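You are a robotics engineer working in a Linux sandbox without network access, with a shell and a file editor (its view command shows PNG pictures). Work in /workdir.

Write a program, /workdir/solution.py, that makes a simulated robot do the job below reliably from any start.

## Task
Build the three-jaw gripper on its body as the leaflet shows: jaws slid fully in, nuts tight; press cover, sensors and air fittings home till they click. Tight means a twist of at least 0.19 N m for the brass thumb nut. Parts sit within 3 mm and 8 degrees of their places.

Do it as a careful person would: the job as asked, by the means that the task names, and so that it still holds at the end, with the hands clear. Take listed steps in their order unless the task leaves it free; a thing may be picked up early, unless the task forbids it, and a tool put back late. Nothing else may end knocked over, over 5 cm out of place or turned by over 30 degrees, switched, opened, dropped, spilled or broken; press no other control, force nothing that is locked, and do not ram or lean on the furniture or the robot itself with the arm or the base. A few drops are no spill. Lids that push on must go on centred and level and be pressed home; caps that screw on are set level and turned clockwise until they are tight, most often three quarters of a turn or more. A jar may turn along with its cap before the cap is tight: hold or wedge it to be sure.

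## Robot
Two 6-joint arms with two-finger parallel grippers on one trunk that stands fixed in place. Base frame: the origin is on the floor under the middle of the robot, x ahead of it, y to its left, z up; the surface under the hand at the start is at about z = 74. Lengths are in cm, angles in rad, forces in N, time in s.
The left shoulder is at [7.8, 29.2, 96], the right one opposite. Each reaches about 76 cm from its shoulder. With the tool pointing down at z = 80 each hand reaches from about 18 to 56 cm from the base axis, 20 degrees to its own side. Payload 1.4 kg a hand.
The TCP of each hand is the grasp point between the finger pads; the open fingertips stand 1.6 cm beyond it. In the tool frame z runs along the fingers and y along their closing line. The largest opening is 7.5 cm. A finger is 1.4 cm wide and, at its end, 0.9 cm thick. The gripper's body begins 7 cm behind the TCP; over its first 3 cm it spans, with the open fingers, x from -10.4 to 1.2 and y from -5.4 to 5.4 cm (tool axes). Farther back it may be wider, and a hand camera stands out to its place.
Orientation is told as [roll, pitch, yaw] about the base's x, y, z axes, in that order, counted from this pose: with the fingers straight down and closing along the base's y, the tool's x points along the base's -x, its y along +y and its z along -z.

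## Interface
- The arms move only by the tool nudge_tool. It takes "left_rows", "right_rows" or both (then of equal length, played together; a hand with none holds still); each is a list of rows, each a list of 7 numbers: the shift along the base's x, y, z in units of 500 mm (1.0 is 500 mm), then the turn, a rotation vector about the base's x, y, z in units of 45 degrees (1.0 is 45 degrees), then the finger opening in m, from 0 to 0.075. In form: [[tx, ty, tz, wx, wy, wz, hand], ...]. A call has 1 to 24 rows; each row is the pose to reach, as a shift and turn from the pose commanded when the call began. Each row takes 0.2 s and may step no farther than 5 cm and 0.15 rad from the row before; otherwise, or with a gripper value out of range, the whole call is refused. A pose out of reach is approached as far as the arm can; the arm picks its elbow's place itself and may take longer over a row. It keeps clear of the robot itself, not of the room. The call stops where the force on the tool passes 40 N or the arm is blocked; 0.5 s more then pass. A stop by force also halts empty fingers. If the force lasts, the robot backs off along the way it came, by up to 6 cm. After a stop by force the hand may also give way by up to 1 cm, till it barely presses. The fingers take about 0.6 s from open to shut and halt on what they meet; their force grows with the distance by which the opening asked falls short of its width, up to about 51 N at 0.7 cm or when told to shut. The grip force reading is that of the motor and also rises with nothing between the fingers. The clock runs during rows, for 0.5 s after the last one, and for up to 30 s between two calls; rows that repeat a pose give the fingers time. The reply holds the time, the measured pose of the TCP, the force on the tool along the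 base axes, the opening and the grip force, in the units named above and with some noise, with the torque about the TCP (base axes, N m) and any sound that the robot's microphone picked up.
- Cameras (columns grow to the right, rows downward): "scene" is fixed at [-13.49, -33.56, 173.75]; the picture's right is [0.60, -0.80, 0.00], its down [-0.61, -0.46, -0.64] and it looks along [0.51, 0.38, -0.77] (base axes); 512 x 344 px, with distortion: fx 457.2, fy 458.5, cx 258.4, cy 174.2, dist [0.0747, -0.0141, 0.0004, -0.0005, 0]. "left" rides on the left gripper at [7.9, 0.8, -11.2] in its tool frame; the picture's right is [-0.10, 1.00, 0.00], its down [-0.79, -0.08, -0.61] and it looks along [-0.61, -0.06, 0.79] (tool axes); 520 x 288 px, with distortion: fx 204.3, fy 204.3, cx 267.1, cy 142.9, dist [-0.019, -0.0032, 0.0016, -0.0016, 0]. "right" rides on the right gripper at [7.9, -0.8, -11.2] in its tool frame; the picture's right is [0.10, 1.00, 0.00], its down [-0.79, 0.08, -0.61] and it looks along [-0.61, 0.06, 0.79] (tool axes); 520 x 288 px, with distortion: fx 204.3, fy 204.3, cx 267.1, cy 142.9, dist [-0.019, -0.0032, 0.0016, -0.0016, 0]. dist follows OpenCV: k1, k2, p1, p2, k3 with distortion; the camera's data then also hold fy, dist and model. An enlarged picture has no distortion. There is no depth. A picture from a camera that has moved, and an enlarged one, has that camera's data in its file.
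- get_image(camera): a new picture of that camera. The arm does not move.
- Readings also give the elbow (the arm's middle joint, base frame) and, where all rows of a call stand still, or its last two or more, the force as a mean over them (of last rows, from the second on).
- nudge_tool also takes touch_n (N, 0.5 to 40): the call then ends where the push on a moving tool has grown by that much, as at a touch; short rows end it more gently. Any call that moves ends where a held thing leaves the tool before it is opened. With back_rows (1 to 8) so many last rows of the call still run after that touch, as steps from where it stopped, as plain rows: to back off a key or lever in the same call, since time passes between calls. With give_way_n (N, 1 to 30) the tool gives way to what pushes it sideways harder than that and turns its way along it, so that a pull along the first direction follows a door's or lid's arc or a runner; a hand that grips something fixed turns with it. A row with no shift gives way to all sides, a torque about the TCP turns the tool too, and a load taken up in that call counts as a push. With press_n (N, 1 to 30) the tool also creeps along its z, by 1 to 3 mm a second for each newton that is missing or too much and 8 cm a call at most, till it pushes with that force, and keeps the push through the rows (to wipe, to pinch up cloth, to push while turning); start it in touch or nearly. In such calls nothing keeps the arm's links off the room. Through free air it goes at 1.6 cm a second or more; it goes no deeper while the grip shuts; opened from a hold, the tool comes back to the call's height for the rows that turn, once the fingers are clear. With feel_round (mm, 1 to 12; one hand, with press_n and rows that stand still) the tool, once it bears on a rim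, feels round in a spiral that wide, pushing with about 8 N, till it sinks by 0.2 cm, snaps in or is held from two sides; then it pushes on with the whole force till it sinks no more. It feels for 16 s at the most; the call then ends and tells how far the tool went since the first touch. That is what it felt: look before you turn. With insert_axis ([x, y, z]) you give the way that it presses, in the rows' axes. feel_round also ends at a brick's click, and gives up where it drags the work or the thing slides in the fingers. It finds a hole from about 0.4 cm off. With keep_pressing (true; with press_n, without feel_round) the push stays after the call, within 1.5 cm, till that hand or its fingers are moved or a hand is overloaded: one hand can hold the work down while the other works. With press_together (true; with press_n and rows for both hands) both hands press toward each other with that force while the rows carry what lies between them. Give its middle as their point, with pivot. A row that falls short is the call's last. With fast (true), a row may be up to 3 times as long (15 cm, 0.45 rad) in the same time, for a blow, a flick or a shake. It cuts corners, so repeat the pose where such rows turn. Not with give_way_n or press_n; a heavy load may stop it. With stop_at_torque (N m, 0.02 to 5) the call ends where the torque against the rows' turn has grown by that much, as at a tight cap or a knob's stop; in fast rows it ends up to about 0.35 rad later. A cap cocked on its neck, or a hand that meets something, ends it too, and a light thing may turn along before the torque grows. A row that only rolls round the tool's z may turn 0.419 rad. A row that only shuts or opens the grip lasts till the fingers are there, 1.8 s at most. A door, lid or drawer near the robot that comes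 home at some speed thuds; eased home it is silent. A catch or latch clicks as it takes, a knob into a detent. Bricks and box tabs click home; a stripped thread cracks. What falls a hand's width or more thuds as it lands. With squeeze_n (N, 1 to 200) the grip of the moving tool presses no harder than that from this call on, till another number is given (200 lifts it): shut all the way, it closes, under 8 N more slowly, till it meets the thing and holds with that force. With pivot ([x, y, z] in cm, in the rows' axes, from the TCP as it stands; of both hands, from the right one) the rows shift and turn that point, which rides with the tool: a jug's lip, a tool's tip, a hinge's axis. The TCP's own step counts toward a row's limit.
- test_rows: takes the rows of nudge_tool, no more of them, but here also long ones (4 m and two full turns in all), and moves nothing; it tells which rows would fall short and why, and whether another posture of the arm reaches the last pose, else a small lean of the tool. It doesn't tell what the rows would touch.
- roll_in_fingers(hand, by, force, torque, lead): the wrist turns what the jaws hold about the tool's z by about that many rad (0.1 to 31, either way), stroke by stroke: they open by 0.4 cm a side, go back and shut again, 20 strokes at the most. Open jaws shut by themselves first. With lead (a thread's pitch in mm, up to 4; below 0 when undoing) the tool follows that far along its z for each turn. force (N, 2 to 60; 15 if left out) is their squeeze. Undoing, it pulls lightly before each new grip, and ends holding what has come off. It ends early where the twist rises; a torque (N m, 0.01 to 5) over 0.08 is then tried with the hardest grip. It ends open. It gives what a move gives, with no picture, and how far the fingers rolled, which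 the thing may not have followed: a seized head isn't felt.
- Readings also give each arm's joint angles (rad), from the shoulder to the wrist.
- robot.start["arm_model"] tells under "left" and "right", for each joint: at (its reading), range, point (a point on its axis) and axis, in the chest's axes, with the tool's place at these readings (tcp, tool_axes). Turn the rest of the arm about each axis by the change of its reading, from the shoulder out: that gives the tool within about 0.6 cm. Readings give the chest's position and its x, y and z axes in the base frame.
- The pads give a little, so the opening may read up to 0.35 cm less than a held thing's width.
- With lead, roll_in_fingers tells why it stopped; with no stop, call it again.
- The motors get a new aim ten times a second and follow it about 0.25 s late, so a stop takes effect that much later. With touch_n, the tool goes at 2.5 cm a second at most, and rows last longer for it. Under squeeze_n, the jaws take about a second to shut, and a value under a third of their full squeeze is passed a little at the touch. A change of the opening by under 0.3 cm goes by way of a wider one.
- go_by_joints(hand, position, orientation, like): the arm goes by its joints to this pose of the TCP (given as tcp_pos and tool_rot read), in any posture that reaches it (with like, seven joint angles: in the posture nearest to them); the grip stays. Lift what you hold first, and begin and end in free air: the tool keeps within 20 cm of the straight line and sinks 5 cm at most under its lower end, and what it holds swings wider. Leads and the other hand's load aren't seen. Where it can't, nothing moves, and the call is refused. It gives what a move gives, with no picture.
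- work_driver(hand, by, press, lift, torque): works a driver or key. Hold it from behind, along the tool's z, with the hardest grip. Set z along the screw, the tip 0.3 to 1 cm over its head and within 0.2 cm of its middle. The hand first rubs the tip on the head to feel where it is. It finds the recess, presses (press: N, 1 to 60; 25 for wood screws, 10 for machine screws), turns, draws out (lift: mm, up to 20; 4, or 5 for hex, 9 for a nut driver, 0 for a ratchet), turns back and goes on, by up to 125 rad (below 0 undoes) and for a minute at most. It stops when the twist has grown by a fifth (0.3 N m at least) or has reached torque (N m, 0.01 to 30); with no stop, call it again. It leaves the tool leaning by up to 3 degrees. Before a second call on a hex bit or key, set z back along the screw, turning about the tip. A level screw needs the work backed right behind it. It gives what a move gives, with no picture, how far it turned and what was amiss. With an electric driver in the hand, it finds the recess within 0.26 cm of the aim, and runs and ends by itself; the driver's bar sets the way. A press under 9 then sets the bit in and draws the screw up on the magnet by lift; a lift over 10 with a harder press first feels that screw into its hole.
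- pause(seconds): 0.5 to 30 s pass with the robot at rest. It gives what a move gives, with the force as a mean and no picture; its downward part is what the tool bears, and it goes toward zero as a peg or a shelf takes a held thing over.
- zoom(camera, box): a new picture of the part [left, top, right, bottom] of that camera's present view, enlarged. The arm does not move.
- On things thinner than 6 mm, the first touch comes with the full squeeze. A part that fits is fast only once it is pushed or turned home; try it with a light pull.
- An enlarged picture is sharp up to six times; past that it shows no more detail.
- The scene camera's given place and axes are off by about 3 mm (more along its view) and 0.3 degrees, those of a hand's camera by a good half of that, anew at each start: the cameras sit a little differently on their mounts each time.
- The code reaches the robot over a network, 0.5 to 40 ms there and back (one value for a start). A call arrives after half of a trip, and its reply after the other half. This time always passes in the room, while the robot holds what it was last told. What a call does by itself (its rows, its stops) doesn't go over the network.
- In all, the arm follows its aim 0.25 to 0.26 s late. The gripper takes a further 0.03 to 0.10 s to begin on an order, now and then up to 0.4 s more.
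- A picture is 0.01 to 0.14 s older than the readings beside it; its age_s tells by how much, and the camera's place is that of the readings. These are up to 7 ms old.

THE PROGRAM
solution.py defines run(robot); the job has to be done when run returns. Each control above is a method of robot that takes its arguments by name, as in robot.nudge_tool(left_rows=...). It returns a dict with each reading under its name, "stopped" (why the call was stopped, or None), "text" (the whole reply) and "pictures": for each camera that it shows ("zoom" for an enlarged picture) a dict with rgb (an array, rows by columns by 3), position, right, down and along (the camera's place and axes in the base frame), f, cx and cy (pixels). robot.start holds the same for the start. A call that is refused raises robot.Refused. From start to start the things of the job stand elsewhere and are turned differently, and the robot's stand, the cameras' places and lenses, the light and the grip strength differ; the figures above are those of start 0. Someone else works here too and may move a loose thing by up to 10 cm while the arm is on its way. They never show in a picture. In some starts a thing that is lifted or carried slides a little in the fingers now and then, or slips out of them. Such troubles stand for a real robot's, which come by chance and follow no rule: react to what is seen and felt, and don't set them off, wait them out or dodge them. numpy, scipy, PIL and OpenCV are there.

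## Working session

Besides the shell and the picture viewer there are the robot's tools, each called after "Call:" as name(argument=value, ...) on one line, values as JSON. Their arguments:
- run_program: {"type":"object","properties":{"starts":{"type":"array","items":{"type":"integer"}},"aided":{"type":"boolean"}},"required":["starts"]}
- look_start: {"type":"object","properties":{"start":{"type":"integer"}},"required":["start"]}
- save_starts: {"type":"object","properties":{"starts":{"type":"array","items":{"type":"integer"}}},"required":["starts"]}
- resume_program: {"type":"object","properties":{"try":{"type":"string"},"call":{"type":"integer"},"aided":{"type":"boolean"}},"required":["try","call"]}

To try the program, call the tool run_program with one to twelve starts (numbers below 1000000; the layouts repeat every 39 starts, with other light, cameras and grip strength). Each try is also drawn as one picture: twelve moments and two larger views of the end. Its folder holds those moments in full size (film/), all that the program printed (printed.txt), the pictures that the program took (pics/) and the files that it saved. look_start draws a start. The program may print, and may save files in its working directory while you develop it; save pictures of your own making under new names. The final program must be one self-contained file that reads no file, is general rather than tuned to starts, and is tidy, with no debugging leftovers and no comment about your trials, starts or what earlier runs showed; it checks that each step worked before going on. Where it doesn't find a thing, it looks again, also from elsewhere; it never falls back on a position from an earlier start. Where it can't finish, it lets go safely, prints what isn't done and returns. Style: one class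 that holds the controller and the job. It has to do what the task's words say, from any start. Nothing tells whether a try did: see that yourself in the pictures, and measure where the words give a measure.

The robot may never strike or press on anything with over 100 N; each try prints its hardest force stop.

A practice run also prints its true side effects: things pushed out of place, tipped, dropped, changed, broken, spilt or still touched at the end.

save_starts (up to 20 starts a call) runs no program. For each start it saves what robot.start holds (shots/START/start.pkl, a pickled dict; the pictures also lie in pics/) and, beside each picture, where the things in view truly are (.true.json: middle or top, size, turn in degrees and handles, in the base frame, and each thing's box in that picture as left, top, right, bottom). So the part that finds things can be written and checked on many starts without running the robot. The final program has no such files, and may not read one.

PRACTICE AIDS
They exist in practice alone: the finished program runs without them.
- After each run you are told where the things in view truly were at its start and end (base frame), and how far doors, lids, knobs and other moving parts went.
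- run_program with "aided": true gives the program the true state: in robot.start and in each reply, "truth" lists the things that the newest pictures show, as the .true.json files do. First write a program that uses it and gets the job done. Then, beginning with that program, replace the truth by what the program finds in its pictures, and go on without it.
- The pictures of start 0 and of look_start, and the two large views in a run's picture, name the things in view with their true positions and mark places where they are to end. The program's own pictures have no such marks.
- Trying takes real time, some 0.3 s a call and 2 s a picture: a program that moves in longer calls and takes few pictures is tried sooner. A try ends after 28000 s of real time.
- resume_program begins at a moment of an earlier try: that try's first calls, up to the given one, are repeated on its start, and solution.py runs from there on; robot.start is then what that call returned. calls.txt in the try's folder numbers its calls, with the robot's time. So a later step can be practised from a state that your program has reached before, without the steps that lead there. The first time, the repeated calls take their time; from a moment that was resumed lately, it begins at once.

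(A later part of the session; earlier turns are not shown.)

```bash
cd /workdir && cat src/c_vision.py src/d_detect.py
```

```text
# --------------------------------------------------------------------------------------------------- vision
# A view has a camera pose T, a matrix K and an image. Things are pairs of a shape and its pose in the room.

TINTS = {"red": (1.0, 0.15), "orange": (0.58, -0.6), "brass": (0.14, -0.58), "green": (-0.95, -0.35),
         "blue": (-0.55, 0.85)}
FIELD = np.array([(1, 0, 2.0), (-1, 0, 2.0), (0, 1, 2.0), (0, -1, 2.0)])


def make_view(picture):
    K = np.array([[picture["f"], 0, picture["cx"]], [0, picture.get("fy", picture["f"]), picture["cy"]], [0, 0, 1.0]])
    rgb = np.ascontiguousarray(picture["rgb"])
    if "dist" in picture:
        maps = cv2.initUndistortRectifyMap(K, np.array(picture["dist"], float), None, K, rgb.shape[1::-1], cv2.CV_32F)
        rgb = cv2.remap(rgb, *maps, cv2.INTER_CUBIC, borderMode=cv2.BORDER_REPLICATE)
    axes = Rotation.from_matrix(np.array([picture["right"], picture["down"], picture["along"]]).T)
    return Rec(T=pose(picture["position"], axes.as_rotvec()), K=K, image=rgb.astype(np.float32),
               size=np.array(rgb.shape[1::-1]), covers=[])


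def pixels(view, points):
    local = apply(inv(view.T), points)
    return local[..., :2] / np.maximum(local[..., 2:], 0.5) * view.K[(0, 1), (0, 1)] + view.K[:2, 2]


def inside(view, uv, margin=0):
    return ((uv >= margin) & (uv <= view.size - 1 - margin)).all(-1)


def ground(view, uv, height):
    """Where the ray through a pixel meets this height."""
    ray = (uv - view.K[:2, 2]) / view.K[(0, 1), (0, 1)] @ view.T[:3, :2].T + view.T[:3, 2]
    return view.T[:3, 3] + ray * (height - view.T[2, 3]) / np.minimum(ray[..., 2:], -1e-3)


def facing(view, shape, T):
    eye = apply(inv(T), view.T[:3, 3])
    return (shape.normals * (eye - shape.points[shape.faces[:, 0]])).sum(1) > 0


def hidden(view, points, things):
    """Which of the points lie behind one of the things."""
    camera = inv(view.T)
    local = apply(camera, points)
    out = np.zeros(len(points), bool)
    rays = unit(local)
    local = (local - 0.04 * rays).astype(np.float32)
    for shape, T in things:
        middle = apply(camera @ T, shape.middle)
        near = np.flatnonzero(norm(np.cross(rays, middle), axis=1) < shape.radius)
        if len(near):
            corners = apply(camera @ T, shape.points)[shape.faces[facing(view, shape, T)]]
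            weights = inv(corners[np.abs(np.linalg.det(corners)) > 1e-7]).astype(np.float32)
            a, b, c = [local[near] @ weights[:, :, k].T for k in range(3)]
            out[near] |= ((a > 0) & (b > 0) & (c > 0) & (a + b + c > 1)).any(1)
    return out


def outline(view, shape, T, others=(), step=4.0, creases=True):
    """Points along the shape's edges that the view shows, with the edges' normals in the picture."""
    front = facing(view, shape, T)[shape.sides]
    edges = shape.edges[(front[:, 0] != front[:, 1]) | (shape.crease & front.all(1) & creases)]
    edges = edges[(apply(inv(view.T) @ T, shape.points)[edges, 2] > 1).all(1)]
    along = np.diff(pixels(view, apply(T, shape.points))[edges], axis=1)[:, 0]
    lengths = np.minimum(norm(along, axis=1), 1500)
    marks = np.arange(step / 2, lengths.sum(), step)
    k = np.searchsorted(np.cumsum(lengths), marks)
    rest = ((np.cumsum(lengths)[k] - marks) / lengths[k])[:, None]
    points = shape.points[edges[k, 0]] * rest + shape.points[edges[k, 1]] * (1 - rest)
    shown = inside(view, pixels(view, apply(T, points)), 3)
    shown[shown] = ~hidden(view, apply(T, points[shown]), [(shape, T), *view.covers, *others])
    return points[shown], unit(along[k[shown]])[:, ::-1] * (-1, 1)


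def nearest_edges(view, uv, normals, reach):
    """How far along each normal the picture has an edge, and how clear that is."""
    steps = np.arange(-reach - 1, reach + 1.01, 0.5)
    profile = 0
    for aside in (-1.5, 0, 1.5):
        at = ((uv + aside * normals[:, ::-1] * (1, -1))[:, None] + steps[:, None] * normals[:, None]).astype(np.float32)
        profile = profile + cv2.remap(view.image, at[..., 0], at[..., 1], cv2.INTER_CUBIC,
                                      borderMode=cv2.BORDER_REPLICATE) / 3
    slope = norm(profile[:, 2:] - profile[:, :-2], axis=2)
    slope *= np.sqrt(120 / (10 + np.clip(profile.mean((1, 2)), 20, 110)))[:, None]
    steps, before, peak, after = steps[2:-2], slope[:, :-2], slope[:, 1:-1], slope[:, 2:]
    score = ((peak >= before) & (peak > after)) * peak / (peak + 25) * np.exp(-0.5 * (steps / (0.6 * reach)) ** 2)
    best = np.arange(len(uv)), score.argmax(1)
    before, peak, after, found = before[best], peak[best], after[best], score[best] > 0
    offset = steps[best[1]] + 0.25 * (before - after) / np.minimum(before - 2 * peak + after, -1e-6)
    return offset * found, peak ** 2 / (peak ** 2 + 10 ** 2) * found


def track(view, shape, T, sigma, others=(), reaches=(8, 5, 3, 2), step=4.0, prior=None, creases=True):
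    """Fits the shape's edges to the picture. Sigma tells how far it may shift and turn from the prior pose.

    Returns the pose and the share of its edges that the picture bears out."""
    prior, stiffness = T if prior is None else prior, np.diag(np.array(sigma, float) ** -2)
    focal, support = view.K[(0, 1), (0, 1)], 0.0
    for reach in reaches:
        points, normals = outline(view, shape, T, others, step, creases)
        if len(points) < 10:
            return T, 0.0
        uv = pixels(view, apply(T, points))
        offset, clear = nearest_edges(view, uv, normals, reach)
        aim, scale = uv + offset[:, None] * normals, max(0.3 * reach, 0.5)
        for _ in range(4):
            to_camera = inv(view.T) @ T
            uv = pixels(view, apply(T, points))
            miss = ((aim - uv) * normals).sum(1)
            slope = np.c_[normals * focal, -(normals * (uv - view.K[:2, 2])).sum(1)] / apply(to_camera, points)[:, 2:]
            slope = slope @ to_camera[:3, :3]
            J = np.c_[slope, np.cross(points, slope)]
            weighted = J.T * clear / (1 + (miss / scale) ** 2) ** 2 / (4 * scale ** 2)
            change = np.linalg.solve(weighted @ J + stiffness, weighted @ miss - stiffness @ twist(inv(prior) @ T))
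            T = T @ pose(change[:3], change[3:])
        support = float((clear * (np.abs(miss) < 1)).mean())
    return T, support


def polish(view, shape, T, sigma, others=(), prior=None):
    """Fits again from poses nearer, farther and turned, as far as sigma allows, and keeps the best fit."""
    ray = T[:3, :3].T @ unit(apply(T, shape.middle) - view.T[:3, 3])
    best = track(view, shape, T, sigma, others, (4, 3, 2), 3, prior)
    for size in (1.0, 0.5):
        turn = size * np.minimum(sigma[3:], 0.12) * (np.array(sigma[3:]) > 0.045)
        changes = [pose(size * min(np.abs(ray) @ sigma[:3], 0.35) * ray), pose(turn=turn)][:1 + turn.any()]
        for change in (C for change in changes for C in (change, inv(change))):
            middle = pose(shape.middle)
            fit = track(view, shape, best[0] @ middle @ change @ inv(middle), sigma, others, (5, 3, 2, 2), 3, prior)
            best = max(best, fit, key=lambda f: f[1])
    return best


def edge_maps(view, shrink):
    """The edge strength of the shrunk picture for eight directions of the normal."""
    image = cv2.resize(view.image, None, fx=1 / shrink, fy=1 / shrink, interpolation=cv2.INTER_AREA)
    image = cv2.GaussianBlur(image, (0, 0), 0.7)
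    gx, gy = [cv2.Sobel(image, cv2.CV_32F, *order, scale=0.25) for order in ((1, 0), (0, 1))]
    xx, xy, yy = (gx * gx).sum(2), (gx * gy).sum(2), (gy * gy).sum(2)
    strength, angle = (xx + yy) / (xx + yy + 15 ** 2), np.arctan2(2 * xy, xx - yy) / 2
    return np.array([strength * np.cos(angle - k * np.pi / 8) ** 8 for k in range(8)], np.float32)


def direction_bins(normals):
    return np.round(np.arctan2(normals[:, 1], normals[:, 0]) / (np.pi / 8)).astype(int) % 8


def shifted(view, T, point, shift):
    """The pose moved square to the view, so that a point of it moves by this many pixels."""
    local = apply(inv(view.T) @ T, point)
    return pose(view.T[:3, :2] @ (shift * local[2] / view.K[(0, 1), (0, 1)])) @ T


def slide(view, shape, guesses, reach, others=(), shrink=2, keep=3):
    """The guessed poses that match the picture best once they are slid over it, best first."""
    margin = int(reach / shrink)
    maps = np.pad(edge_maps(view, shrink), ((0, 0), (margin, margin + 1), (margin, margin + 1)), constant_values=0.08)
    found = []
    for T in guesses:
        points, normals = outline(view, shape, T, others, 2.5 * shrink)
        if len(points) >= 10:
            x, y = np.round((pixels(view, apply(T, points)) + 0.5) / shrink - 0.5).astype(int).T
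            match = sum(maps[k, j:j + 2 * margin + 1, i:i + 2 * margin + 1]
                        for k, i, j in zip(direction_bins(normals), x, y)) / (len(points) + 10)
            _, best, _, at = cv2.minMaxLoc(match)
            found.append((best, shifted(view, T, points.mean(0), (np.array(at) - margin) * shrink)))
    return [T for _, T in sorted(found, key=lambda f: -f[0])[:keep]]


def sweep(view, shape, xs, ys, yaws, others=(), keep=4):
    """The upright poses on the table at which the shape's edges match the picture best."""
    maps, found = edge_maps(view, 2), []
    for x in np.array_split(xs, 2):
        for y in np.array_split(ys, 3):
            places = np.stack(np.meshgrid(x, y, [TABLE]), -1).reshape(-1, 3)
            for yaw in yaws:
                points, normals = outline(view, shape, pose(places.mean(0), yaw * UP), others, 4)
                if len(points) >= 30:
                    some = slice(None, None, len(points) // 150 + 1)
                    uv = pixels(view, places[:, None] + apply(about(2, yaw), points[some]))
                    i, j = np.moveaxis(np.clip(uv // 2, 0, view.size // 2 - 1).astype(int), -1, 0)
                    match = np.where(inside(view, uv), maps[direction_bins(normals[some]), j, i], 0.1).mean(1)
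                    found.append((match.max(), pose(places[match.argmax()], yaw * UP)))
    return [T for _, T in sorted(found, key=lambda f: -f[0])[:keep]]


def clipped(polygon):
    """The part of a polygon, in a camera's frame, that lies in front of the camera."""
    for side in FIELD:
        corners = [(a, b, a @ side, b @ side) for a, b in zip(polygon, np.roll(polygon, -1, 0))]
        polygon = np.reshape([p for a, b, u, v in corners
                              for p in [a] * int(u > 0) + [a + (b - a) * u / (u - v + 1e-12)] * int(u * v < 0)], (-1, 3))
    return polygon


def paint(view, things, colours=None, corner=(0, 0), size=None, shrink=1.0):
    """A mask of the things' faces, or of those in these colours, for the picture or a shrunk part of it."""
    def project(local):
        uv = local[..., :2] / np.maximum(local[..., 2:], 1e-3) * view.K[(0, 1), (0, 1)] + view.K[:2, 2]
        return np.round(((uv - corner + 0.5) / shrink - 0.5) * 8).astype(np.int32)

    mask = np.zeros((view.size if size is None else size)[::-1], np.uint8)
    for shape, T in things:
        to_camera = inv(view.T) @ T
        triangles = apply(to_camera, shape.points)[shape.faces]
        within = triangles @ FIELD.T > 0
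        shown = np.flatnonzero(facing(view, shape, T) & within.any(1).all(1))
        whole, corners = within.all((1, 2)), project(triangles)
        values = np.isin(shape.colours, shape.colours if colours is None else colours).astype(int).tolist()
        for k in shown[np.argsort(-norm(apply(to_camera, shape.centres[shown]), axis=1))]:
            polygon = corners[k] if whole[k] else project(clipped(triangles[k]))
            if len(polygon):
                cv2.fillConvexPoly(mask, polygon, values[k], shift=3)
    return mask


def grown(mask, by):
    return cv2.dilate(mask, cv2.getStructuringElement(cv2.MORPH_ELLIPSE, (2 * int(by) + 1,) * 2))


def tones(view):
    """Red and blue against green, and the brightness, all as logarithms."""
    red, green, blue = np.moveaxis(np.log(np.maximum(cv2.GaussianBlur(view.image, (0, 0), 0.7), 0) + 8), -1, 0)
    return np.stack([red - green, blue - green, green], -1)


def colour_maps(view, table):
    """For each colour, how much each pixel looks like it beside the table's tone."""
    tone = tones(view) - table
    maps = {}
    for name, tint in TINTS.items():
        share = tone[..., :2] @ tint / np.dot(tint, tint)
        aside = np.abs(tone[..., :2] @ (tint[1], -tint[0])) / np.dot(tint, tint) / (0.04 + 0.2 * np.abs(share))
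        maps[name] = np.clip(share / 0.25 - 1.1, 0, 1) * np.clip(2 - aside, 0, 1)
    cool = tone[..., 1] - 0.3 * tone[..., 0] + 0.15 * np.clip(-tone[..., 2] - 0.7, 0, 0.7)
    maps["grey"] = (np.clip(cool / 0.08 - 1, 0, 1) * np.clip(4 - cool / 0.14, 0, 1)
                    * np.clip(3 - np.abs(tone[..., 0] + 0.08) / 0.07, 0, 1))
    return {name: m.astype(np.float32) for name, m in maps.items()}


def table_tone(view, things):
    """The commonest tone where the view shows the table in front of the robot, or None."""
    i, j = np.mgrid[2:view.size[0]:5, 2:view.size[1]:5].reshape(2, -1)
    x, y, _ = ground(view, np.c_[i, j], TABLE).T
    free = (x > 20) & (x < 70) & (np.abs(y) < 50) & (grown(paint(view, [*view.covers, *things]), 4)[j, i] == 0)
    samples = tones(view)[j[free], i[free]]
    samples = samples[samples[:, 1] - samples[:, 0] < -0.08]
    return np.median(samples, 0) if len(samples) > 500 else None


def colour_match(view, likeness, known, kind, T, reach):
    """Slides the part over the picture to where its colour fills it and ends at its rim."""
    middle = apply(T, kind.shape.middle)
    per_cm = view.K[0, 0] / apply(inv(view.T), middle)[2]
    shrink = max(1.0, per_cm / 8)
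    rim, margin = max(2, int(0.35 * per_cm / shrink)), int(reach * per_cm / shrink)
    uv = pixels(view, apply(T, kind.shape.points))
    corner, size = uv.min(0) - (rim + 1) * shrink, (np.ptp(uv, axis=0) / shrink).astype(int) + 2 * rim + 3
    body = paint(view, [(kind.shape, T)], [kind.colour], corner, size, shrink)
    around = grown(body, rim) - body
    warp = np.c_[np.eye(2) * shrink, corner + (0.5 - margin) * shrink - 0.5]
    seen, alike = [cv2.warpAffine(m, warp, tuple(size + 2 * margin), flags=cv2.INTER_LINEAR | cv2.WARP_INVERSE_MAP)
                   for m in (known, likeness * known)]
    shown, filled, spilt = [cv2.matchTemplate(m, t.astype(np.float32), cv2.TM_CCORR)
                            for m, t in ((seen, body), (alike, body), (alike, around))]
    match = (filled - 0.3 * (shown - filled)) / (shown + spilt + 0.3 * (body.sum() - shown) + 1)
    _, best, _, at = cv2.minMaxLoc(match)
    return best, shifted(view, T, kind.shape.middle, (np.array(at) - margin) * shrink)


def rest_guesses(kind):
    for number, rest in enumerate(kind.rests):
        level = kind.axial and abs(rest[2, 2]) > 0.99
        for yaw in [0.0] if level else np.arange(0, 2 * np.pi, np.pi / 9):
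            yield number, about(2, yaw) @ rest


def identify(view, likeness, known, colour, uv, reach, floor, things, slack):
    """The part of this colour that best explains the picture round a pixel, as a record, or None."""
    guesses = []
    for kind in (k for k in KINDS if k.colour == colour):
        coloured = kind.shape.points[kind.shape.faces[kind.shape.colours == colour]].reshape(-1, 3)
        centre = np.median(coloured, 0) if kind is JAW else (coloured.min(0) + coloured.max(0)) / 2
        matches = []
        for number, T in rest_guesses(kind):
            middle = apply(T, centre)
            T = pose(ground(view, uv, floor(ground(view, uv, TABLE + PLATE + middle[2])) + middle[2]) - middle) @ T
            matches.append((*colour_match(view, likeness, known, kind, T, reach), kind, number))
        guesses += sorted(matches, key=lambda m: -m[0])[:6]
    best, top = None, max(g[0] for g in guesses)
    for match, T, kind, number in guesses:
        if match < max(0.25, top - 0.2):
            continue
        rest, eye, middle = kind.rests[number], view.T[:3, 3], apply(T, kind.shape.middle)
        height = apply(rest, kind.shape.middle)[2]
        height += floor(ground(view, pixels(view, middle), TABLE + PLATE + height))
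        T = pose((middle - eye) * (height - middle[2]) / (middle[2] - eye[2])) @ T
        sigma = np.abs(np.r_[rest[:3, :3].T @ (1, 1, slack), rest[:3, :3].T @ (slack / 20, slack / 20, 0.3)])
        far = max(3, int(0.35 * view.K[0, 0] / norm(middle - eye)))
        T, support = track(view, kind.shape, T, sigma, things, (far, (far + 2) // 2, 2, 2), max(1.5, far / 3))
        score = support * colour_match(view, likeness, known, kind, T, 0)[0]
        if best is None or score > best.score:
            best = Rec(kind=kind, T=T, rest=number, score=score, sigma=sigma)
    if best and best.score > 0.15:
        best.T, support = polish(view, best.kind.shape, best.T, best.sigma, things)
        best.score = support * colour_match(view, likeness, known, best.kind, best.T, 0)[0]
    return best


def open_ground(view, colour, things):
    """Where in the picture this colour would tell of a loose part."""
    masking = [(shape, T) for shape, T in things if colour == "grey" or {colour, "print"} & set(shape.colours)]
    blocked = paint(view, masking, None if colour == "grey" else [colour, "print"]) | paint(view, view.covers)
    return 1 - grown(blocked, 1 + view.K[0, 0] / 250).astype(np.float32)


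def blobs(view, likeness, least):
    """Patches of a colour that are about a part's size, as their pixel, their place and their span."""
    mask = cv2.morphologyEx((likeness > 0.5).astype(np.uint8), cv2.MORPH_OPEN, np.ones((2, 2)))
    _, _, boxes, centres = cv2.connectedComponentsWithStats(mask)
    for size, uv in zip(boxes[1:], centres[1:]):
        place = ground(view, uv, TABLE + 1.2)
        per_cm = view.K[0, 0] / apply(inv(view.T), place)[2]
        area, span = size[4] / per_cm ** 2, size[2:4].max() / per_cm
        if per_cm > 3 and least < area < 50 and span < 14 and 16 < place[0] < 85 and abs(place[1]) < 66:
            yield uv, place, span
```

```bash
cd /workdir && cat src/e_robot.py
```

```text
# -------------------------------------------------------------------------------------------------- the job

STIFFNESS = np.array([80.0, 80.0, 80.0, 10.0, 10.0, 10.0])  # of the joints, in N m per rad
FRICTION = np.array([0.005, 0.014, 0.007, 0.006, 0.006, 0.006])  # how far each joint trails its aim
DITHER = np.array([-0.009, 0.024, -0.016, -0.013, 0.012, -0.012])  # a shake that just breaks the joints loose
FADE = 1.4 * (1 - np.arange(11) / 10) * (-1) ** np.arange(11)
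TRAVEL_HEIGHT = 91.0


class Trouble(Exception):
    """A step did not work out."""


def leaning(yaw, pitch):
    """The tool turned about the vertical, with its fingers leaning away from the camera's side by pitch."""
    return about(2, yaw) @ about(1, -np.asarray(pitch)) @ DOWN


def tool_at(point, turned, point_in_tool):
    return pose(point - apply(turned, point_in_tool)) @ turned


def between(A, B, shares):
    shares = np.asarray(shares)[:, None]
    turned = pose(turn=shares * twist(B @ inv(A))[3:]) @ A
    turned[:, :3, 3] = A[:3, 3] + shares * (B[:3, 3] - A[:3, 3])
    return turned


class Assembly:
    def __init__(self, robot):
        self.robot = robot
        self.arms = [Rec(hand=hand, offsets=np.zeros(6), load=np.zeros(6), opening=7.5, held=None, sights=[],
                         parked=False, mounted=False) for hand in HANDS]
        self.note(robot.start)
        self.cameras = {name: make_view(picture) for name, picture in robot.start["pictures"].items()}
        for arm in self.arms:
            arm.command, arm.aim = arm.read, arm.q
            arm.mount = inv(arm.read) @ self.cameras[arm.hand].T
        self.body = self.leaflet = None
        self.body_hint, self.leaflet_support = ((45, 0, 0), (10, 10, 0.1)), 0.0
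        self.table = {}
        self.loose, self.built = [], []

    # ---- moving

    def note(self, reply):
        self.reply = reply
        for arm in self.arms:
            turn = Rotation.from_euler("xyz", reply[arm.hand + "_tool_rot"]).as_rotvec()
            arm.read = pose(reply[arm.hand + "_tcp_pos"], turn) @ DOWN
            arm.q = backward(arm.hand, arm.read)[0] + arm.offsets
            arm.tool = forward(arm.hand, arm.q)
            arm.width = reply[arm.hand + "_width"]
            arm.force = np.array(reply[arm.hand + "_ft_force"])
            arm.torque = np.array(reply[arm.hand + "_ft_torque"])

    def play(self, arm, joints, **options):
        """Sends joint aims as rows, with rows put in where a step is too long. Returns why it stopped, if it did."""
        poses = [arm.command]
        for X in forward(arm.hand, np.asarray(joints) - arm.offsets):
            step = twist(inv(poses[-1]) @ X)
            count = int(max(norm(step[:3]) / 4.9, norm(step[3:]) / 0.147)) + 1
            poses += list(between(poses[-1], X, np.arange(1, count + 1) / count))
        arm.parked = False
        for first in range(1, len(poses), 24):
            part = np.array(poses[first:first + 24])
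            rows = np.c_[(part[:, :3, 3] - arm.command[:3, 3]) / 50,
                         twist(part @ inv(arm.command))[:, 3:] / (np.pi / 4), [arm.opening / 100] * len(part)]
            self.note(self.robot.nudge_tool(**{arm.hand + "_rows": rows.tolist()}, **options))
            arm.command = part[-1]
            if self.reply["stopped"]:
                arm.command, arm.aim, arm.load = arm.read, arm.q, np.zeros(6)
                return self.reply["stopped"]
        return None

    def paced(self, arm, path, speed):
        """Joint aims along a path, a row apart at this speed, and each ahead by its joint's friction."""
        poses = forward(arm.hand, path)
        steps = twist(inv(poses[:-1]) @ poses[1:])
        rows = np.r_[0, np.cumsum(np.maximum(norm(steps[:, :3], axis=1) / (0.2 * speed),
                                             norm(steps[:, 3:], axis=1) / 0.125) + 1e-9)]
        marks = np.linspace(0, rows[-1], int(rows[-1]) + 2)
        joints = np.array([np.interp(marks, rows, column) for column in path.T]).T
        lead = np.zeros(6)
        for k, change in enumerate(np.diff(joints, axis=0), 1):
            lead = np.clip(lead + 6 * change, -FRICTION, FRICTION)
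            joints[k] += lead
        return joints[1:]

    def straight(self, arm, *poses):
        """The joint path along straight lines from the present aim through the poses."""
        poses = [forward(arm.hand, arm.aim), *poses]
        return np.vstack([backward(arm.hand, between(A, B, np.linspace(0, 1, 12)))[0]
                          for A, B in zip(poses, poses[1:])])

    def move(self, arm, *poses, speed=10.0, force=(0, 0, 0), torque=(0, 0, 0), shake=0.0, **options):
        """Follows straight lines through the poses. The joints are aimed beyond them by as much as it takes for
        the held part, or the fingertips, to press with this force; a shake at the end breaks their friction."""
        path = self.straight(arm, *poses)
        rows, arm.aim = self.paced(arm, path, speed), path[-1]
        point = arm.held.T[:3, 3] if arm.held else TIP
        load = jacobian(arm.hand, arm.aim, point).T @ np.r_[np.array(force) / 100, torque] / STIFFNESS
        ramp = int(np.abs((load - arm.load) * STIFFNESS).max() / 1.5) + 1
        rows = np.vstack([rows, *[rows[-1]] * (ramp - len(rows))])
        rows += arm.load + np.minimum(np.arange(1, len(rows) + 1) / ramp, 1)[:, None] * (load - arm.load)
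        if shake:
            rows = np.vstack([rows[:-1], arm.aim + load + shake * FADE[:, None] * DITHER])
        arm.load = load
        return self.play(arm, rows, **options)

    def settle(self, arm, X, speed=8.0):
        """Comes to rest at a pose in free air. What is left of the miss goes into the later aims."""
        if not self.move(arm, X, speed=speed, shake=1.0):
            arm.command = between(arm.command, arm.read, [0.5])[0]

    def grip(self, arm, opening, rows=1, **options):
        arm.opening = float(np.clip(opening, 0, 7.5))
        aim = backward(arm.hand, arm.command)[0] + arm.offsets
        return self.play(arm, [aim] * rows, **options)

    def clearance(self, arm, poses, width, things, near=3.0):
        points = hand_points(round(float(width), 1))
        if arm and arm.held:
            points = np.vstack([points, apply(arm.held.T, arm.held.kind.shape.points[::7])])
        over_table, points = np.where(points[:, 2] > 0, 0.6, -0.3), apply(poses, points)
        return np.minimum(distance(points, things, near), (points[..., 2] - TABLE + over_table).min(1))

    def travel(self, arm, X):
        """Rises, crosses over at a safe height and comes down to the pose."""
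        for other in self.arms:
            if other is not arm and not other.parked and X is not arm.home:
                self.park(other)
        here = forward(arm.hand, arm.aim)
        things, best = self.things(), None
        for height in (TRAVEL_HEIGHT - 4, TRAVEL_HEIGHT, TRAVEL_HEIGHT + 4):
            A, B = [lift(max(0.0, height - P[2, 3])) @ P for P in (here, X)]
            qa, qb = backward(arm.hand, A)[0], backward(arm.hand, B)[0]
            middle = backward(arm.hand, pose(ARM_BASE[arm.hand] * (1, 1, 0) + (0, 0, 98))
                              @ about(2, (qa[0] + qb[0]) / 2) @ pose((36, 0, 0)) @ leaning(0, 0.3))[0]
            for stops in ([qa, qb], [qa, middle, qb], [qa, np.r_[qa[0], middle[1:]], np.r_[qb[0], middle[1:]], qb]):
                over = np.vstack([np.linspace(a, b, 14) for a, b in zip(stops, stops[1:])])
                room = self.clearance(arm, forward(arm.hand, over), arm.opening, things).min()
                merit = min(room, 2.0) - 0.1 * len(stops) - 0.01 * height
                if best is None or merit > best[0]:
                    best = merit, room, A, B, over
                if room > 2:
                    break
            if best[1] > 2:
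                break
        _, room, A, B, over = best
        down = backward(arm.hand, between(B, X, np.linspace(0, 1, 12)))[0]
        rows = self.paced(arm, np.vstack([self.straight(arm, A), over, down]), 16 if arm.held else 21)
        arm.aim = down[-1]
        if self.play(arm, rows):
            raise Trouble(f"the {arm.hand} arm was stopped on its way: {self.reply['stopped']}")

    def park(self, arm):
        self.travel(arm, arm.home)
        arm.parked = True

    # ---- looking

    def things(self, but=None):
        """Everything that is known to stand on the table, and the robot's own stand."""
        fixed = [(BODY, self.body), (RACK, self.body), (LEAFLET, self.leaflet), (STAND, np.eye(4))]
        return ([(shape, T) for shape, T in fixed if T is not None]
                + [(part.kind.shape, part.T) for part in self.built + self.loose if part is not but])

    def look(self, arm=None, points=None, margin=1.0):
        """A picture of a hand's camera, or of the scene's, enlarged to these points and a margin round them."""
        name = arm.hand if arm else "scene"
        whole = self.cameras[name]
        whole.T = arm.tool @ arm.mount if arm else whole.T
        if points is None:
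            picture = self.robot.get_image(camera=name)["pictures"][name]
        else:
            uv = pixels(whole, points)
            margin *= whole.K[0, 0] / max(apply(inv(whole.T), points)[:, 2].mean(), 5)
            half = np.clip(((np.ptp(uv, axis=0) + 2 * margin) / whole.size).max(), 1 / 6, 0.9) * whole.size / 2
            middle = np.clip((uv.min(0) + uv.max(0)) / 2, half, whole.size - half)
            corners = np.round(np.r_[middle - half, middle + half]).astype(int).tolist()
            picture = self.robot.zoom(camera=name, box=corners)["pictures"]["zoom"]
        view = make_view(picture)
        view.T, view.name = whole.T, name
        if arm:
            view.covers = [(fingers(round(max(arm.width, 0.01), 2)), arm.tool)]
        return view

    def viewpoints(self, arm, point, away, pitches=(0.0, 0.2, 0.4)):
        """Free poses from which the hand's camera sees the point over its fingertips, with their joint angles."""
        azimuth = np.arctan2(*(point - ARM_BASE[arm.hand])[1::-1])
        turned = leaning(azimuth + np.linspace(-0.9, 0.9, 7)[:, None], np.array(pitches)[None]).reshape(-1, 4, 4)
        poses = tool_at(point, turned, arm.mount[:3, 3] + away * np.array([-0.34, 0, 0.94]))
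        joints, room = backward(arm.hand, poses)
        good = (room > 0.15) & (self.clearance(None, poses, 7.5, self.things(), 4.0) > 3)
        return poses[good], joints[good]

    def find_body(self, view, near=None):
        """The body's pose as this view has it, or None. Without a near pose the table's middle is searched."""
        guesses = [near] if near is not None else sweep(
            view, BODY, np.arange(30, 62, 0.4), np.arange(-22, 22, 0.4), np.radians([-20, -10, 0, 10, 20]), keep=3)
        guesses = [pose((s - 1) * (T[:3, 3] - view.T[:3, 3])) @ T @ about(2, a)
                   for T in guesses for s in (0.95, 1, 1.05) for a in (-0.08, 0, 0.08)]
        sigma = (1, 1, 1, 0.05, 0.05, 0.08) if view.covers else (1, 1, 0.3, 0.005, 0.005, 0.08)
        fits = [track(view, BODY, T, sigma, self.things()[4:], (10, 7, 5, 3, 2, 2), 5)
                for T in slide(view, BODY, guesses, 80, shrink=3)]
        T, support = max(fits, key=lambda fit: fit[1], default=(None, 0))
        self.show(view, "body", [(BODY, T)], support)
        return T if support > 0.55 else None

    def calibrate_mount(self, arm):
        """Corrects the camera's place on the hand by the outline of the fingers."""
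        shape = fingers(round(arm.width, 2), False)
        view = self.look(arm, apply(arm.tool, shape.points[shape.points[:, 2] > -2]), 0.5)
        view.covers = [(mesh([box(-9, 3, -9, 9, -7, -4.2)]), arm.tool)]
        T, support = track(view, shape, arm.tool, (0.13, 0.13, 0.13, 0.003, 0.003, 0.003),
                           reaches=(12, 8, 5, 3, 2), step=3, creases=False)
        self.show(view, "fingers", [(shape, T)], support)
        if support > 0.75:
            arm.mount, arm.mounted = inv(T) @ view.T, True

    def calibrate_joints(self):
        """Fits the joint offsets of both arms, and the body's place, to all sights of the body."""
        middle = lift(4.0)

        def misses(x):
            body = pose((x[0], x[1], TABLE), x[2] * UP) @ middle
            out = [x[3:] / 0.05, (x[:3] - self.body_hint[0]) / self.body_hint[1]]
            for arm, offsets in zip(self.arms, x[3:].reshape(2, 6)):
                if arm.sights:
                    joints, seen = map(np.array, zip(*arm.sights))
                    miss = twist(inv(body) @ forward(arm.hand, joints + offsets) @ arm.mount @ seen @ middle)
                    out.append(np.ravel(miss / (0.1, 0.1, 0.1, 0.006, 0.006, 0.006)))
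            return np.concatenate(out)

        first = np.r_[self.body[:2, 3], twist(self.body)[5], self.arms[0].offsets, self.arms[1].offsets]
        fit = least_squares(misses, first, loss="soft_l1", f_scale=2.0, x_scale="jac")
        self.body = pose((*fit.x[:2], TABLE), fit.x[2] * UP)
        for arm, offsets in zip(self.arms, fit.x[3:].reshape(2, 6)):
            arm.aim, arm.offsets = arm.aim + offsets - arm.offsets, offsets
        self.note(self.reply)
        self.log("calibration", fit.x, np.sqrt(np.mean(fit.fun[15:] ** 2)))

    def calibrate(self, arm):
        """Looks at the body from five postures that differ as much as may be."""
        used = []
        for away in (33, 28, 24, 28, 24, 30, 26, 30):
            middle = apply(self.body, (-1.5, 0, 3))
            poses, joints = self.viewpoints(arm, middle, away, (-0.2, 0.0, 0.2, 0.45, 0.6))
            if not len(poses):
                continue
            unlike = norm(joints[:, None] - used, axis=2).min(1) if used else -np.abs(joints[:, 5]) - joints[:, 1]
            self.travel(arm, poses[unlike.argmax()])
            used.append(arm.aim)
            if arm.sights:
                T = self.find_body(self.look(arm, apply(self.body, BODY.points[:16]), 0.3), self.body)
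            else:
                T = self.find_body(self.look(arm))
            if T is not None:
                arm.sights.append((arm.q - arm.offsets, inv(arm.tool @ arm.mount) @ T))
                if not arm.mounted and len(used) > 1:
                    self.calibrate_mount(arm)
                self.calibrate_joints()
                if len(arm.sights) in (1, 5):
                    self.find_leaflet(self.look(arm))
            if len(arm.sights) == 5:
                return
        if len(arm.sights) < 3:
            raise Trouble(f"the {arm.hand} camera does not find the gripper's body")

    def find_leaflet(self, view):
        x, y = self.body[:2, 3]
        guesses = sweep(view, LEAFLET, x + np.arange(12, 32, 0.6), y + np.arange(-20, 20, 0.6),
                        np.radians(np.arange(-21, 22, 3)))
        fits = [track(view, LEAFLET, T, (2, 2, 0.1, 0.005, 0.005, 0.1)) for T in guesses]
        T, support = max(fits, key=lambda fit: fit[1], default=(None, 0))
        self.show(view, "leaflet", [(LEAFLET, T)], support)
        if support > self.leaflet_support:
            self.leaflet, self.leaflet_support = T, support

    def floor(self, place):
        """The height of what a loose part stands on at this place."""
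        x, y, _ = apply(inv(self.body), place)
        return TABLE + PLATE * (-9.76 < x < 6.55 and abs(y) < 7.12)

    def prepare(self):
        """Finds the body and the leaflet, and calibrates both arms and the scene's camera."""
        for arm, side in zip(self.arms, (1, -1)):
            arm.home = pose(ARM_BASE[arm.hand] + (0, 0, 2)) @ about(2, side * 0.9) @ pose((33, 0, 0)) @ leaning(0, 0.2)
            self.park(arm)
        self.body = pose((45, 0, TABLE))
        scene = self.look()
        seen = self.find_body(scene)
        if seen is not None:
            seen = self.find_body(self.look(None, apply(seen, BODY.points[:16])), seen)
        if seen is not None:
            self.body = pose((*seen[:2, 3], TABLE), twist(seen)[5] * UP)
            self.body_hint = twist(seen)[[0, 1, 5]], (0.5, 0.5, 0.006)
        self.find_leaflet(scene)
        for arm in self.arms:
            self.calibrate(arm)
```

```bash
cd /workdir && cat src/f_map.py src/g_skills.py
```

```text
    # ---- keeping track of the loose parts

    def colours(self, view):
        tone = table_tone(view, self.things())
        if tone is not None:
            self.table[view.name] = tone
        return colour_maps(view, self.table.get(view.name, np.array([0.08, -0.25, 4.9])))

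    def inspect(self, arm, colour, place, expected=None):
        """Enlarges a place and tells which part of this colour is there, as this camera has it, or None."""
        view = self.look(arm, place[None], 3.6 if colour in ("grey", "orange", "blue") else 2.6)
        things = self.things()
        likeness, known = self.colours(view)[colour], open_ground(view, colour, things)
        near = sorted(blobs(view, likeness * known, 0.6), key=lambda blob: norm(blob[1] - place))[:2]
        found = [identify(view, likeness, known, colour, uv, 0.3 * span, self.floor, things, 0.3)
                 for uv, spot, span in near if norm(spot - place) < 4.5]
        found = [part for part in found if part and part.score > 0.33]
        found = [part for part in found if part.kind is expected] or found
        self.show(view, "inspect", [(p.kind.shape, p.T) for p in found], [(p.kind.name, p.rest, round(p.score, 2)) for p in found])
        return min(found, key=lambda part: norm(part.T[:2, 3] - place[:2]), default=None)

    def enter(self, part):
        """Puts a part on the list of loose ones, in place of any that it overlaps."""
        middle = apply(part.T, part.kind.shape.middle)
        same = [p for p in self.loose if norm((apply(p.T, p.kind.shape.middle) - middle)[:2])
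                < (1.9 if p.kind.colour == part.kind.colour else 0.8)]
        self.loose = [p for p in self.loose if p not in same] + [part]
        return part

    def scan(self, arm):
        """Takes a wide picture, drops the parts that are gone and looks closely at what is new."""
        view = self.look(arm)
        maps = self.colours(view)
        for part in list(self.loose):
            shape, colour = part.kind.shape, part.kind.colour
            mine = paint(view, [(shape, part.T)], [colour]) > 0
            others = paint(view, view.covers + self.things(part)) > 0
            if mine.sum() > 60 and inside(view, pixels(view, apply(part.T, shape.points))).all():
                if others[mine].mean() < 0.2 and maps[colour][mine & ~others].mean() < 0.12:
                    self.loose.remove(part)
        for colour, likeness in maps.items():
            known = open_ground(view, colour, self.things())
            known *= 1 - grown(paint(view, [(p.kind.shape, p.T) for p in self.loose
                                            if colour in p.kind.shape.colours]), 5)
            for _, place, _ in blobs(view, likeness * known, 2.5 if colour == "grey" else 0.8):
                if norm(place[:2] - view.T[:2, 3]) < 1.7 * (view.T[2, 3] - TABLE) + 4:
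                    part = self.inspect(arm, colour, place)
                    if part:
                        self.enter(part)
        self.show(view, "scan", [(p.kind.shape, p.T) for p in self.loose], len(self.loose))

    def missing(self, kind):
        return kind.count - sum(part.kind is kind for part in self.built + self.loose)

    def survey(self, kinds, shift=0.0):
        """Looks over the table, place by place, till none of these kinds is missing."""
        x = self.body[0, 3] + shift
        places = [(-14, 12), (10, 12), (-14, 36), (8, 36), (-22, 24), (18, 26), (-4, 48)]
        for arm in sorted(self.arms, key=lambda a: a.parked):
            side = np.sign(ARM_BASE[arm.hand][1])
            for k, (dx, y) in enumerate(places):
                if not any(self.missing(kind) > 0 for kind in kinds):
                    return
                poses, joints = self.viewpoints(arm, np.array([max(x + dx, 24), side * (y + shift), TABLE]), 31,
                                                (-0.4, -0.2, 0, 0.2, 0.4, 0.6))
                if len(poses):
                    self.travel(arm, poses[np.argmin(0.5 * np.abs(joints[:, 5]) - poses[:, 2, 0])])
                    self.scan(arm)

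    # ---- planning grips

    def grips(self, kind):
        """Poses of the tool in the part's frame, with the widths to pinch and how little each is liked."""
        poses, widths, dislike = [], [], []
        for point, width, turns in kind.holds:
            turns = turns or ([0.0] if kind.axial else np.arange(0, 2 * np.pi, np.pi / 12))
            for pitch in np.radians([-55, -45, -35, -25, -15, -5, 5, 12, 18, 24, 30, 36, 42]):
                poses += list(tool_at(np.array(point), leaning(np.array(turns), pitch), PAD))
                widths += [width] * len(turns)
                dislike += [2.5 * (pitch - 0.25) ** 2] * len(turns)
        return Rec(poses=np.array(poses), widths=np.array(widths), dislike=np.array(dislike))

    def options(self, kind, grips, places, spare, part=None, now=None):
        """For each arm and grip, the cost and the tool's pose of the best way to hold the part at its places.

        The first place is where the fingers open or shut, the others lie on the way there."""
        things = self.things(part)
        spins = about(2, np.arange(0, 2 * np.pi, np.pi / 18) if kind.axial else np.zeros(1))
        poses = np.array(places)[:, None, None] @ spins[None, None] @ grips.poses[None, :, None]
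        level = np.abs(poses[0, ..., 2, 1]) < 0.3
        reach = np.array([backward(arm.hand, poses)[1].min(0) for arm in self.arms])
        tried = level & (reach.max(0) > 0.08)
        room = np.full(tried.shape, -1.0)
        for width in np.unique(grips.widths):
            these = tried & (grips.widths == width)[:, None]
            if these.any():
                room[these] = np.min([self.clearance(None, P[these], width + spare, things, 1.5) for P in poses], 0)
        cost = (0.15 / np.maximum(room, 0.02) + 0.08 / np.maximum(reach - 0.05, 0.01)
                + 5 * poses[0, ..., 2, 1] ** 2 + np.where((room > 0.02) & (reach > 0.08), 0, np.inf))
        if now:
            cost += 0.2 * norm(poses[0, ..., :3, :3] - now.take[:3, :3], axis=(2, 3))
            cost[[arm is not now.arm for arm in self.arms]] += 1
        best = cost.argmin(2)
        return cost.min(2), poses[0][np.arange(len(grips.poses)), best]

    def spots(self, kind, rests, but):
        """Free places on the table where a part can be set down to be gripped anew."""
        x, y = np.mgrid[24:58:2.0, -30:31:2.0].reshape(2, -1)
        places = np.c_[x, y, 0 * x + TABLE + 1]
        merit = np.minimum(distance(places[:, None], self.things(but), 9.0), 0.7 * (x - 17))
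        far = np.array([norm(places[:, :2] - base[:2], axis=1) for base in ARM_BASE.values()])
        both = merit - 0.4 * np.maximum(far.max(0) - 46, 0)
        chosen = {both.argmax(), np.where(norm(places - places[both.argmax()], axis=1) > 8, both, -99).argmax()}
        chosen |= {(merit - 0.2 * np.abs(reach - 40)).argmax() for reach in far}
        for place in (places[k] for k in chosen if merit[k] > 4):
            for rest in rests:
                for yaw in [0] if kind.axial and abs(rest[2, 2]) > 0.99 else np.arange(0, 2 * np.pi, np.pi / 4):
                    T = about(2, yaw) @ rest
                    T = pose((*(place - apply(T, kind.shape.middle))[:2], TABLE)) @ T
                    yield Rec(kind=kind, seat=None, way=[lift(h) @ T for h in (0, 2.5, 6)])

    def plan(self, parts, goals, now=None):
        """The first leg of the cheapest way to bring one of the parts to one of the goals, or None.

        If one grip won't do, the way leads over free spots. With `now`, the plan under way, its pose is preferred."""
        kind = parts[0].kind
        grips = self.grips(kind)
        takes = [self.options(kind, grips, [lift(h) @ part.T for h in (0, 2.5, 6)], 1.2, part, now) for part in parts]
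        ends = [Rec(goal=goal, options=self.options(kind, grips, goal.way, 0.6, parts[0] if now else None), onward=0.0)
                for goal in goals]
        for rests in ([], kind.rests[:1], kind.rests[1:]):
            ends += [Rec(goal=spot, options=self.options(kind, grips, spot.way, 1.2, parts[0]), onward=np.inf)
                     for spot in (self.spots(kind, rests, parts[0]) if rests else ())]
            for _ in range(3):
                onward = np.min([end.options[0] + end.onward for end in ends], 0) + grips.dislike
                for end in ends[len(goals):]:
                    end.onward = (end.options[0] + onward).min() + 2.5
            cost = np.array([[take[0] + end.options[0] + grips.dislike + end.onward for end in ends] for take in takes])
            if cost.min() < 4 or now or (rests and cost.min() < 12):
                break
        p, e, a, g = np.unravel_index(cost.argmin(), cost.shape)
        if np.isfinite(cost.min()):
            return Rec(cost=cost.min(), arm=self.arms[a], part=parts[p], goal=ends[e].goal, width=grips.widths[g],
                       take=takes[p][1][a, g], put=ends[e].options[1][a, g])
        return None

    # ---- taking

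    def approach(self, plan):
        """Brings the hand over the plan's part and looks at it from there. Returns the plan that then holds."""
        kind = plan.part.kind
        for _ in range(4):
            arm, part = plan.arm, plan.part
            top = apply(part.T, kind.shape.points)[:, 2].max()
            hover = lift(max(5.0, top + 3.4 - plan.take[2, 3])) @ plan.take
            arm.opening = min(plan.width + 1.2, 7.5)
            self.travel(arm, hover)
            self.scan(arm)
            middle = apply(part.T, kind.shape.middle)
            listed = min((p for p in self.loose if p.kind is kind), default=None,
                         key=lambda p: norm(apply(p.T, kind.shape.middle) - middle))
            if listed is None or norm(apply(listed.T, kind.shape.middle) - middle) > 12:
                raise Trouble(f"the {kind.name} is no longer where it was")
            self.loose.remove(listed)
            part = self.inspect(arm, kind.colour, apply(listed.T, kind.shape.middle), kind)
            if part is None or self.enter(part).kind is not kind:
                raise Trouble(f"the {kind.name} is not recognised from close by")
            plan = self.plan([part], [plan.goal], plan)
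            if plan is None:
                raise Trouble(f"the {kind.name} cannot be gripped as planned")
            above = lift(hover[2, 3] - plan.take[2, 3]) @ plan.take
            away = twist(inv(hover) @ above)
            if plan.arm is arm and norm(away[:3]) < 3 and norm(away[3:]) < 0.5:
                arm.opening = min(plan.width + 1.2, 7.5)
                self.move(arm, above)
                return plan
        raise Trouble(f"no steady view of the {kind.name}")

    def take(self, plan):
        """Grips the plan's part and lifts it. Returns the plan that it came to."""
        plan = self.approach(plan)
        arm, part, kind = plan.arm, plan.part, plan.part.kind
        self.move(arm, lift(1.0) @ plan.take, speed=6)
        for _ in range(3):
            self.settle(arm, plan.take)
            miss = apply(arm.tool, PAD) - apply(plan.take, PAD)
            self.log("take", kind.name, arm.hand, "miss", miss, "pitch", np.degrees(np.arcsin(-plan.take[2, 0])), plan.cost)
            if norm(miss) < 0.2:
                break
        view = self.look(arm, apply(part.T, kind.shape.points), 0.5)
        T, support = track(view, kind.shape, part.T, (0.1, 0.1, 0.03, 0.01, 0.01, 0.05), self.things(part),
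                           (16, 10, 6, 4, 3, 2))
        self.show(view, "between", [(kind.shape, T)], support, twist(inv(part.T) @ T))
        self.loose.remove(part)
        if support < 0.3:
            raise Trouble(f"the {kind.name} has been moved")
        held = inv(arm.tool) @ T
        self.grip(arm, 0, 2, squeeze_n=200)
        self.log("gripped", arm.width, plan.width, self.reply[arm.hand + "_finger_force"], apply(arm.tool, PAD) - apply(plan.take, PAD))
        if not -0.45 < arm.width - plan.width < 0.2:
            raise Trouble(f"the fingers did not close on the {kind.name}")
        pinch = apply(inv(part.T) @ plan.take, PAD)
        held = pose((0, -apply(held, pinch)[1], 0)) @ held
        arm.held = Rec(kind=kind, T=held, prior=held, width=plan.width, pinch=pinch)
        self.move(arm, lift(5) @ plan.take)
        return plan

    def measure_held(self, arm):
        """Finds the part between the fingers afresh."""
        held, shape = arm.held, arm.held.kind.shape
        if arm.width < held.width - 0.45:
            arm.held = None
            raise Trouble(f"the {held.kind.name} has slipped out of the fingers")
        T = arm.tool @ held.T
        view = self.look(arm, apply(T, shape.points), 0.5)
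        others = self.things()
        at_pinch = pose(held.pinch)
        guesses = [T @ at_pinch @ pose(turn=a * inv(held.T)[:3, 1]) @ inv(at_pinch) for a in (0, -0.12, 0.12)]
        sigma = (0.15, 0.15, 0.15, 0.05, 0.05, 0.1)
        fits = [track(view, shape, G, sigma, others, (10, 7, 4, 3, 2))
                for G in [T] + slide(view, shape, guesses, 60, others, keep=2)]
        T, support = max(fits, key=lambda fit: fit[1])
        self.show(view, "held", [(shape, T)], support, twist(inv(arm.tool) @ T @ inv(held.T)), apply(inv(arm.tool) @ T, held.pinch))
        held.T = inv(arm.tool) @ T
        return support

    def holding_at(self, arm, place):
        """The tool's pose that brings the held part to a place; a round part keeps its turn."""
        now = forward(arm.hand, arm.aim) @ arm.held.T
        if arm.held.kind.axial:
            place = pose(place[:3, 3]) @ pose(turn=swing(now[:3, 2], place[:3, 2])) @ pose(-now[:3, 3]) @ now
        return place @ inv(arm.held.T)

    def carry(self, arm, *places, **options):
        return self.move(arm, *[self.holding_at(arm, place) for place in places], **options)

    def off(self, arm, place, point=(0, 0, 0)):
        """How far a point of the held part is from where it is to be, along the place's axes."""
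        return apply(inv(place) @ arm.tool @ arm.held.T, np.array(point, float)) - point

    def let_go(self, arm, spare=0.6):
        self.grip(arm, arm.held.width + spare, 2)
        arm.held = None

    def show(self, *a):
        pass

    def log(self, *a):
        pass

    # ---- putting parts in

    def goal(self, kind, seat, entry=0.0, release=0.0, slot=None):
        """A place on the body. Entry is the height over the seat at which the part meets its hole or stud."""
        way = [self.body @ lift(h) @ seat for h in (release, (release + entry) / 2, entry + 0.5, entry + 3)]
        return Rec(kind=kind, seat=seat, entry=entry, release=release, slot=slot, way=way)

    def joined(self, parts):
        """These built parts as solids in the body's frame."""
        return [s for p in parts for s in placed(p.kind.shape.solids, p.goal.seat)]

    def sight(self, arm, goal, height=None):
        """Looks at a goal. Returns the view, and the body's and the goal's seat's pose as this view has them."""
        height = goal.entry if height is None else height
        view = self.look(arm, apply(self.body @ goal.seat, np.array([(0, 0, 0), (0, 0, height)])), 3.5)
        if arm.held:
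            view.covers.append((arm.held.kind.shape, arm.tool @ arm.held.T))
        others = [(p.kind.shape, p.T) for p in self.loose + self.built]
        B, support = track(view, BODY, slide(view, BODY, [self.body], 36, others)[0], (0.3, 0.3, 0.3, 0.01, 0.01, 0.01),
                           others, (8, 5, 3, 2, 2))
        self.show(view, "body", [(BODY, B)], support, twist(inv(self.body) @ B))
        if support < 0.45:
            raise Trouble("the body is not seen well")
        stack = [p for p in self.built if goal.slot is not None and p.goal.slot == goal.slot]
        if not stack:
            return view, B, B @ goal.seat
        foot = stack[0].goal.seat
        shape = mesh(placed(self.joined(stack), inv(foot)))
        others = [(BODY, B)] + [(p.kind.shape, B @ inv(self.body) @ p.T) for p in self.loose + self.built if p not in stack]
        fits = [track(view, shape, B @ foot @ pose((x, 0, 0)), (0.3, 0.05, 0.02, 0.003, 0.003, 0.01), others,
                      (6, 4, 3, 2), 3) for x in (0, 0.25, 0.5, 0.9)]
        T, support = max(fits, key=lambda fit: fit[1])
        self.show(view, "stack", [(shape, T)], support, twist(inv(B @ foot) @ T))
        return view, B, T @ inv(foot) @ goal.seat

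    def line_up(self, arm, goal, over):
        """Measures the held part and its seat, and comes to rest with the part at this pose from the seat."""
        self.measure_held(arm)
        seat = self.sight(arm, goal)[2]
        self.settle(arm, self.holding_at(arm, seat @ over))
        self.measure_held(arm)
        return self.sight(arm, goal)[2]

    def enter_hole(self, arm, goal):
        """Dips the held part at its hole or stud, at slightly different spots, till it sinks. Returns the seat."""
        for _ in range(3):
            seat, shift = self.line_up(arm, goal, lift(goal.entry + 0.7)), np.zeros(3)
            for k in range(6):
                top = seat @ pose(shift) @ lift(goal.entry)
                self.carry(arm, top @ lift(0.7), top @ lift(-0.7), speed=1.5)
                off = self.off(arm, seat @ lift(goal.entry))
                self.log("dip", k, off, arm.force)
                if off[2] < -0.38:
                    return seat
                shift[:2] -= 0.6 * off[:2]
            self.carry(arm, seat @ lift(goal.entry + 2.0), speed=4)
        raise Trouble(f"the {goal.kind.name} does not go in")

    def relax(self, arm):
        """Aims the joints where they are, so that the hand no longer pushes on anything."""
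        self.move(arm, arm.tool)

    def set_down(self, arm, spot):
        self.measure_held(arm)
        self.settle(arm, self.holding_at(arm, lift(0.5) @ spot.way[0]))
        self.carry(arm, lift(-0.25) @ spot.way[0], speed=1.5)
        self.relax(arm)
        self.enter(Rec(kind=spot.kind, T=arm.tool @ arm.held.T))
        self.let_go(arm, 1.2)
        self.move(arm, lift(5) @ arm.tool, speed=6)

    def push_jaw(self, arm, seat):
        """Slides the held jaw on till it is home. The push is aimed at its foot, so that it doesn't tilt and jam."""
        inward = -seat[:3, 0]
        for k in range(8):
            out = self.off(arm, seat)[0]
            last = out < 0.9
            self.carry(arm, seat @ pose((max(out - 1.5, 0), 0, 0)), speed=1.5, force=inward * (3 if last else 2),
                       shake=0.6 * (last or k > 3))
            self.log("push", self.off(arm, seat), twist(inv(seat) @ arm.tool @ arm.held.T)[3:], seat[:3, :3].T @ arm.force)
            if last and self.off(arm, seat)[0] < 0.1:
                break
        self.move(arm, arm.tool, force=inward * 1.5)
        self.move(arm, arm.tool, force=inward * 0.5)
        self.log("eased", self.off(arm, seat))

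    def slide_jaw(self, arm, goal):
        seat, shift = self.line_up(arm, goal, pose((4, 0, 0.7))), np.zeros(3)
        for _ in range(5):
            mouth = seat @ pose(shift + (4, 0, 0))
            self.carry(arm, mouth @ lift(0.7), mouth @ lift(-0.2), speed=1.5)
            off = self.off(arm, seat @ pose((4, 0, 0)), (-2.5, 0, 0))
            self.log("land", off)
            if abs(off[1]) < 0.1 and abs(off[0]) < 0.25:
                break
            shift[:2] -= 0.6 * off[:2]
        self.carry(arm, seat @ pose((3.3, shift[1], 0)), speed=1.5, force=seat[:3, :3] @ (-1, 0, -1.5))
        self.push_jaw(arm, seat)
        self.let_go(arm, 1.0)
```

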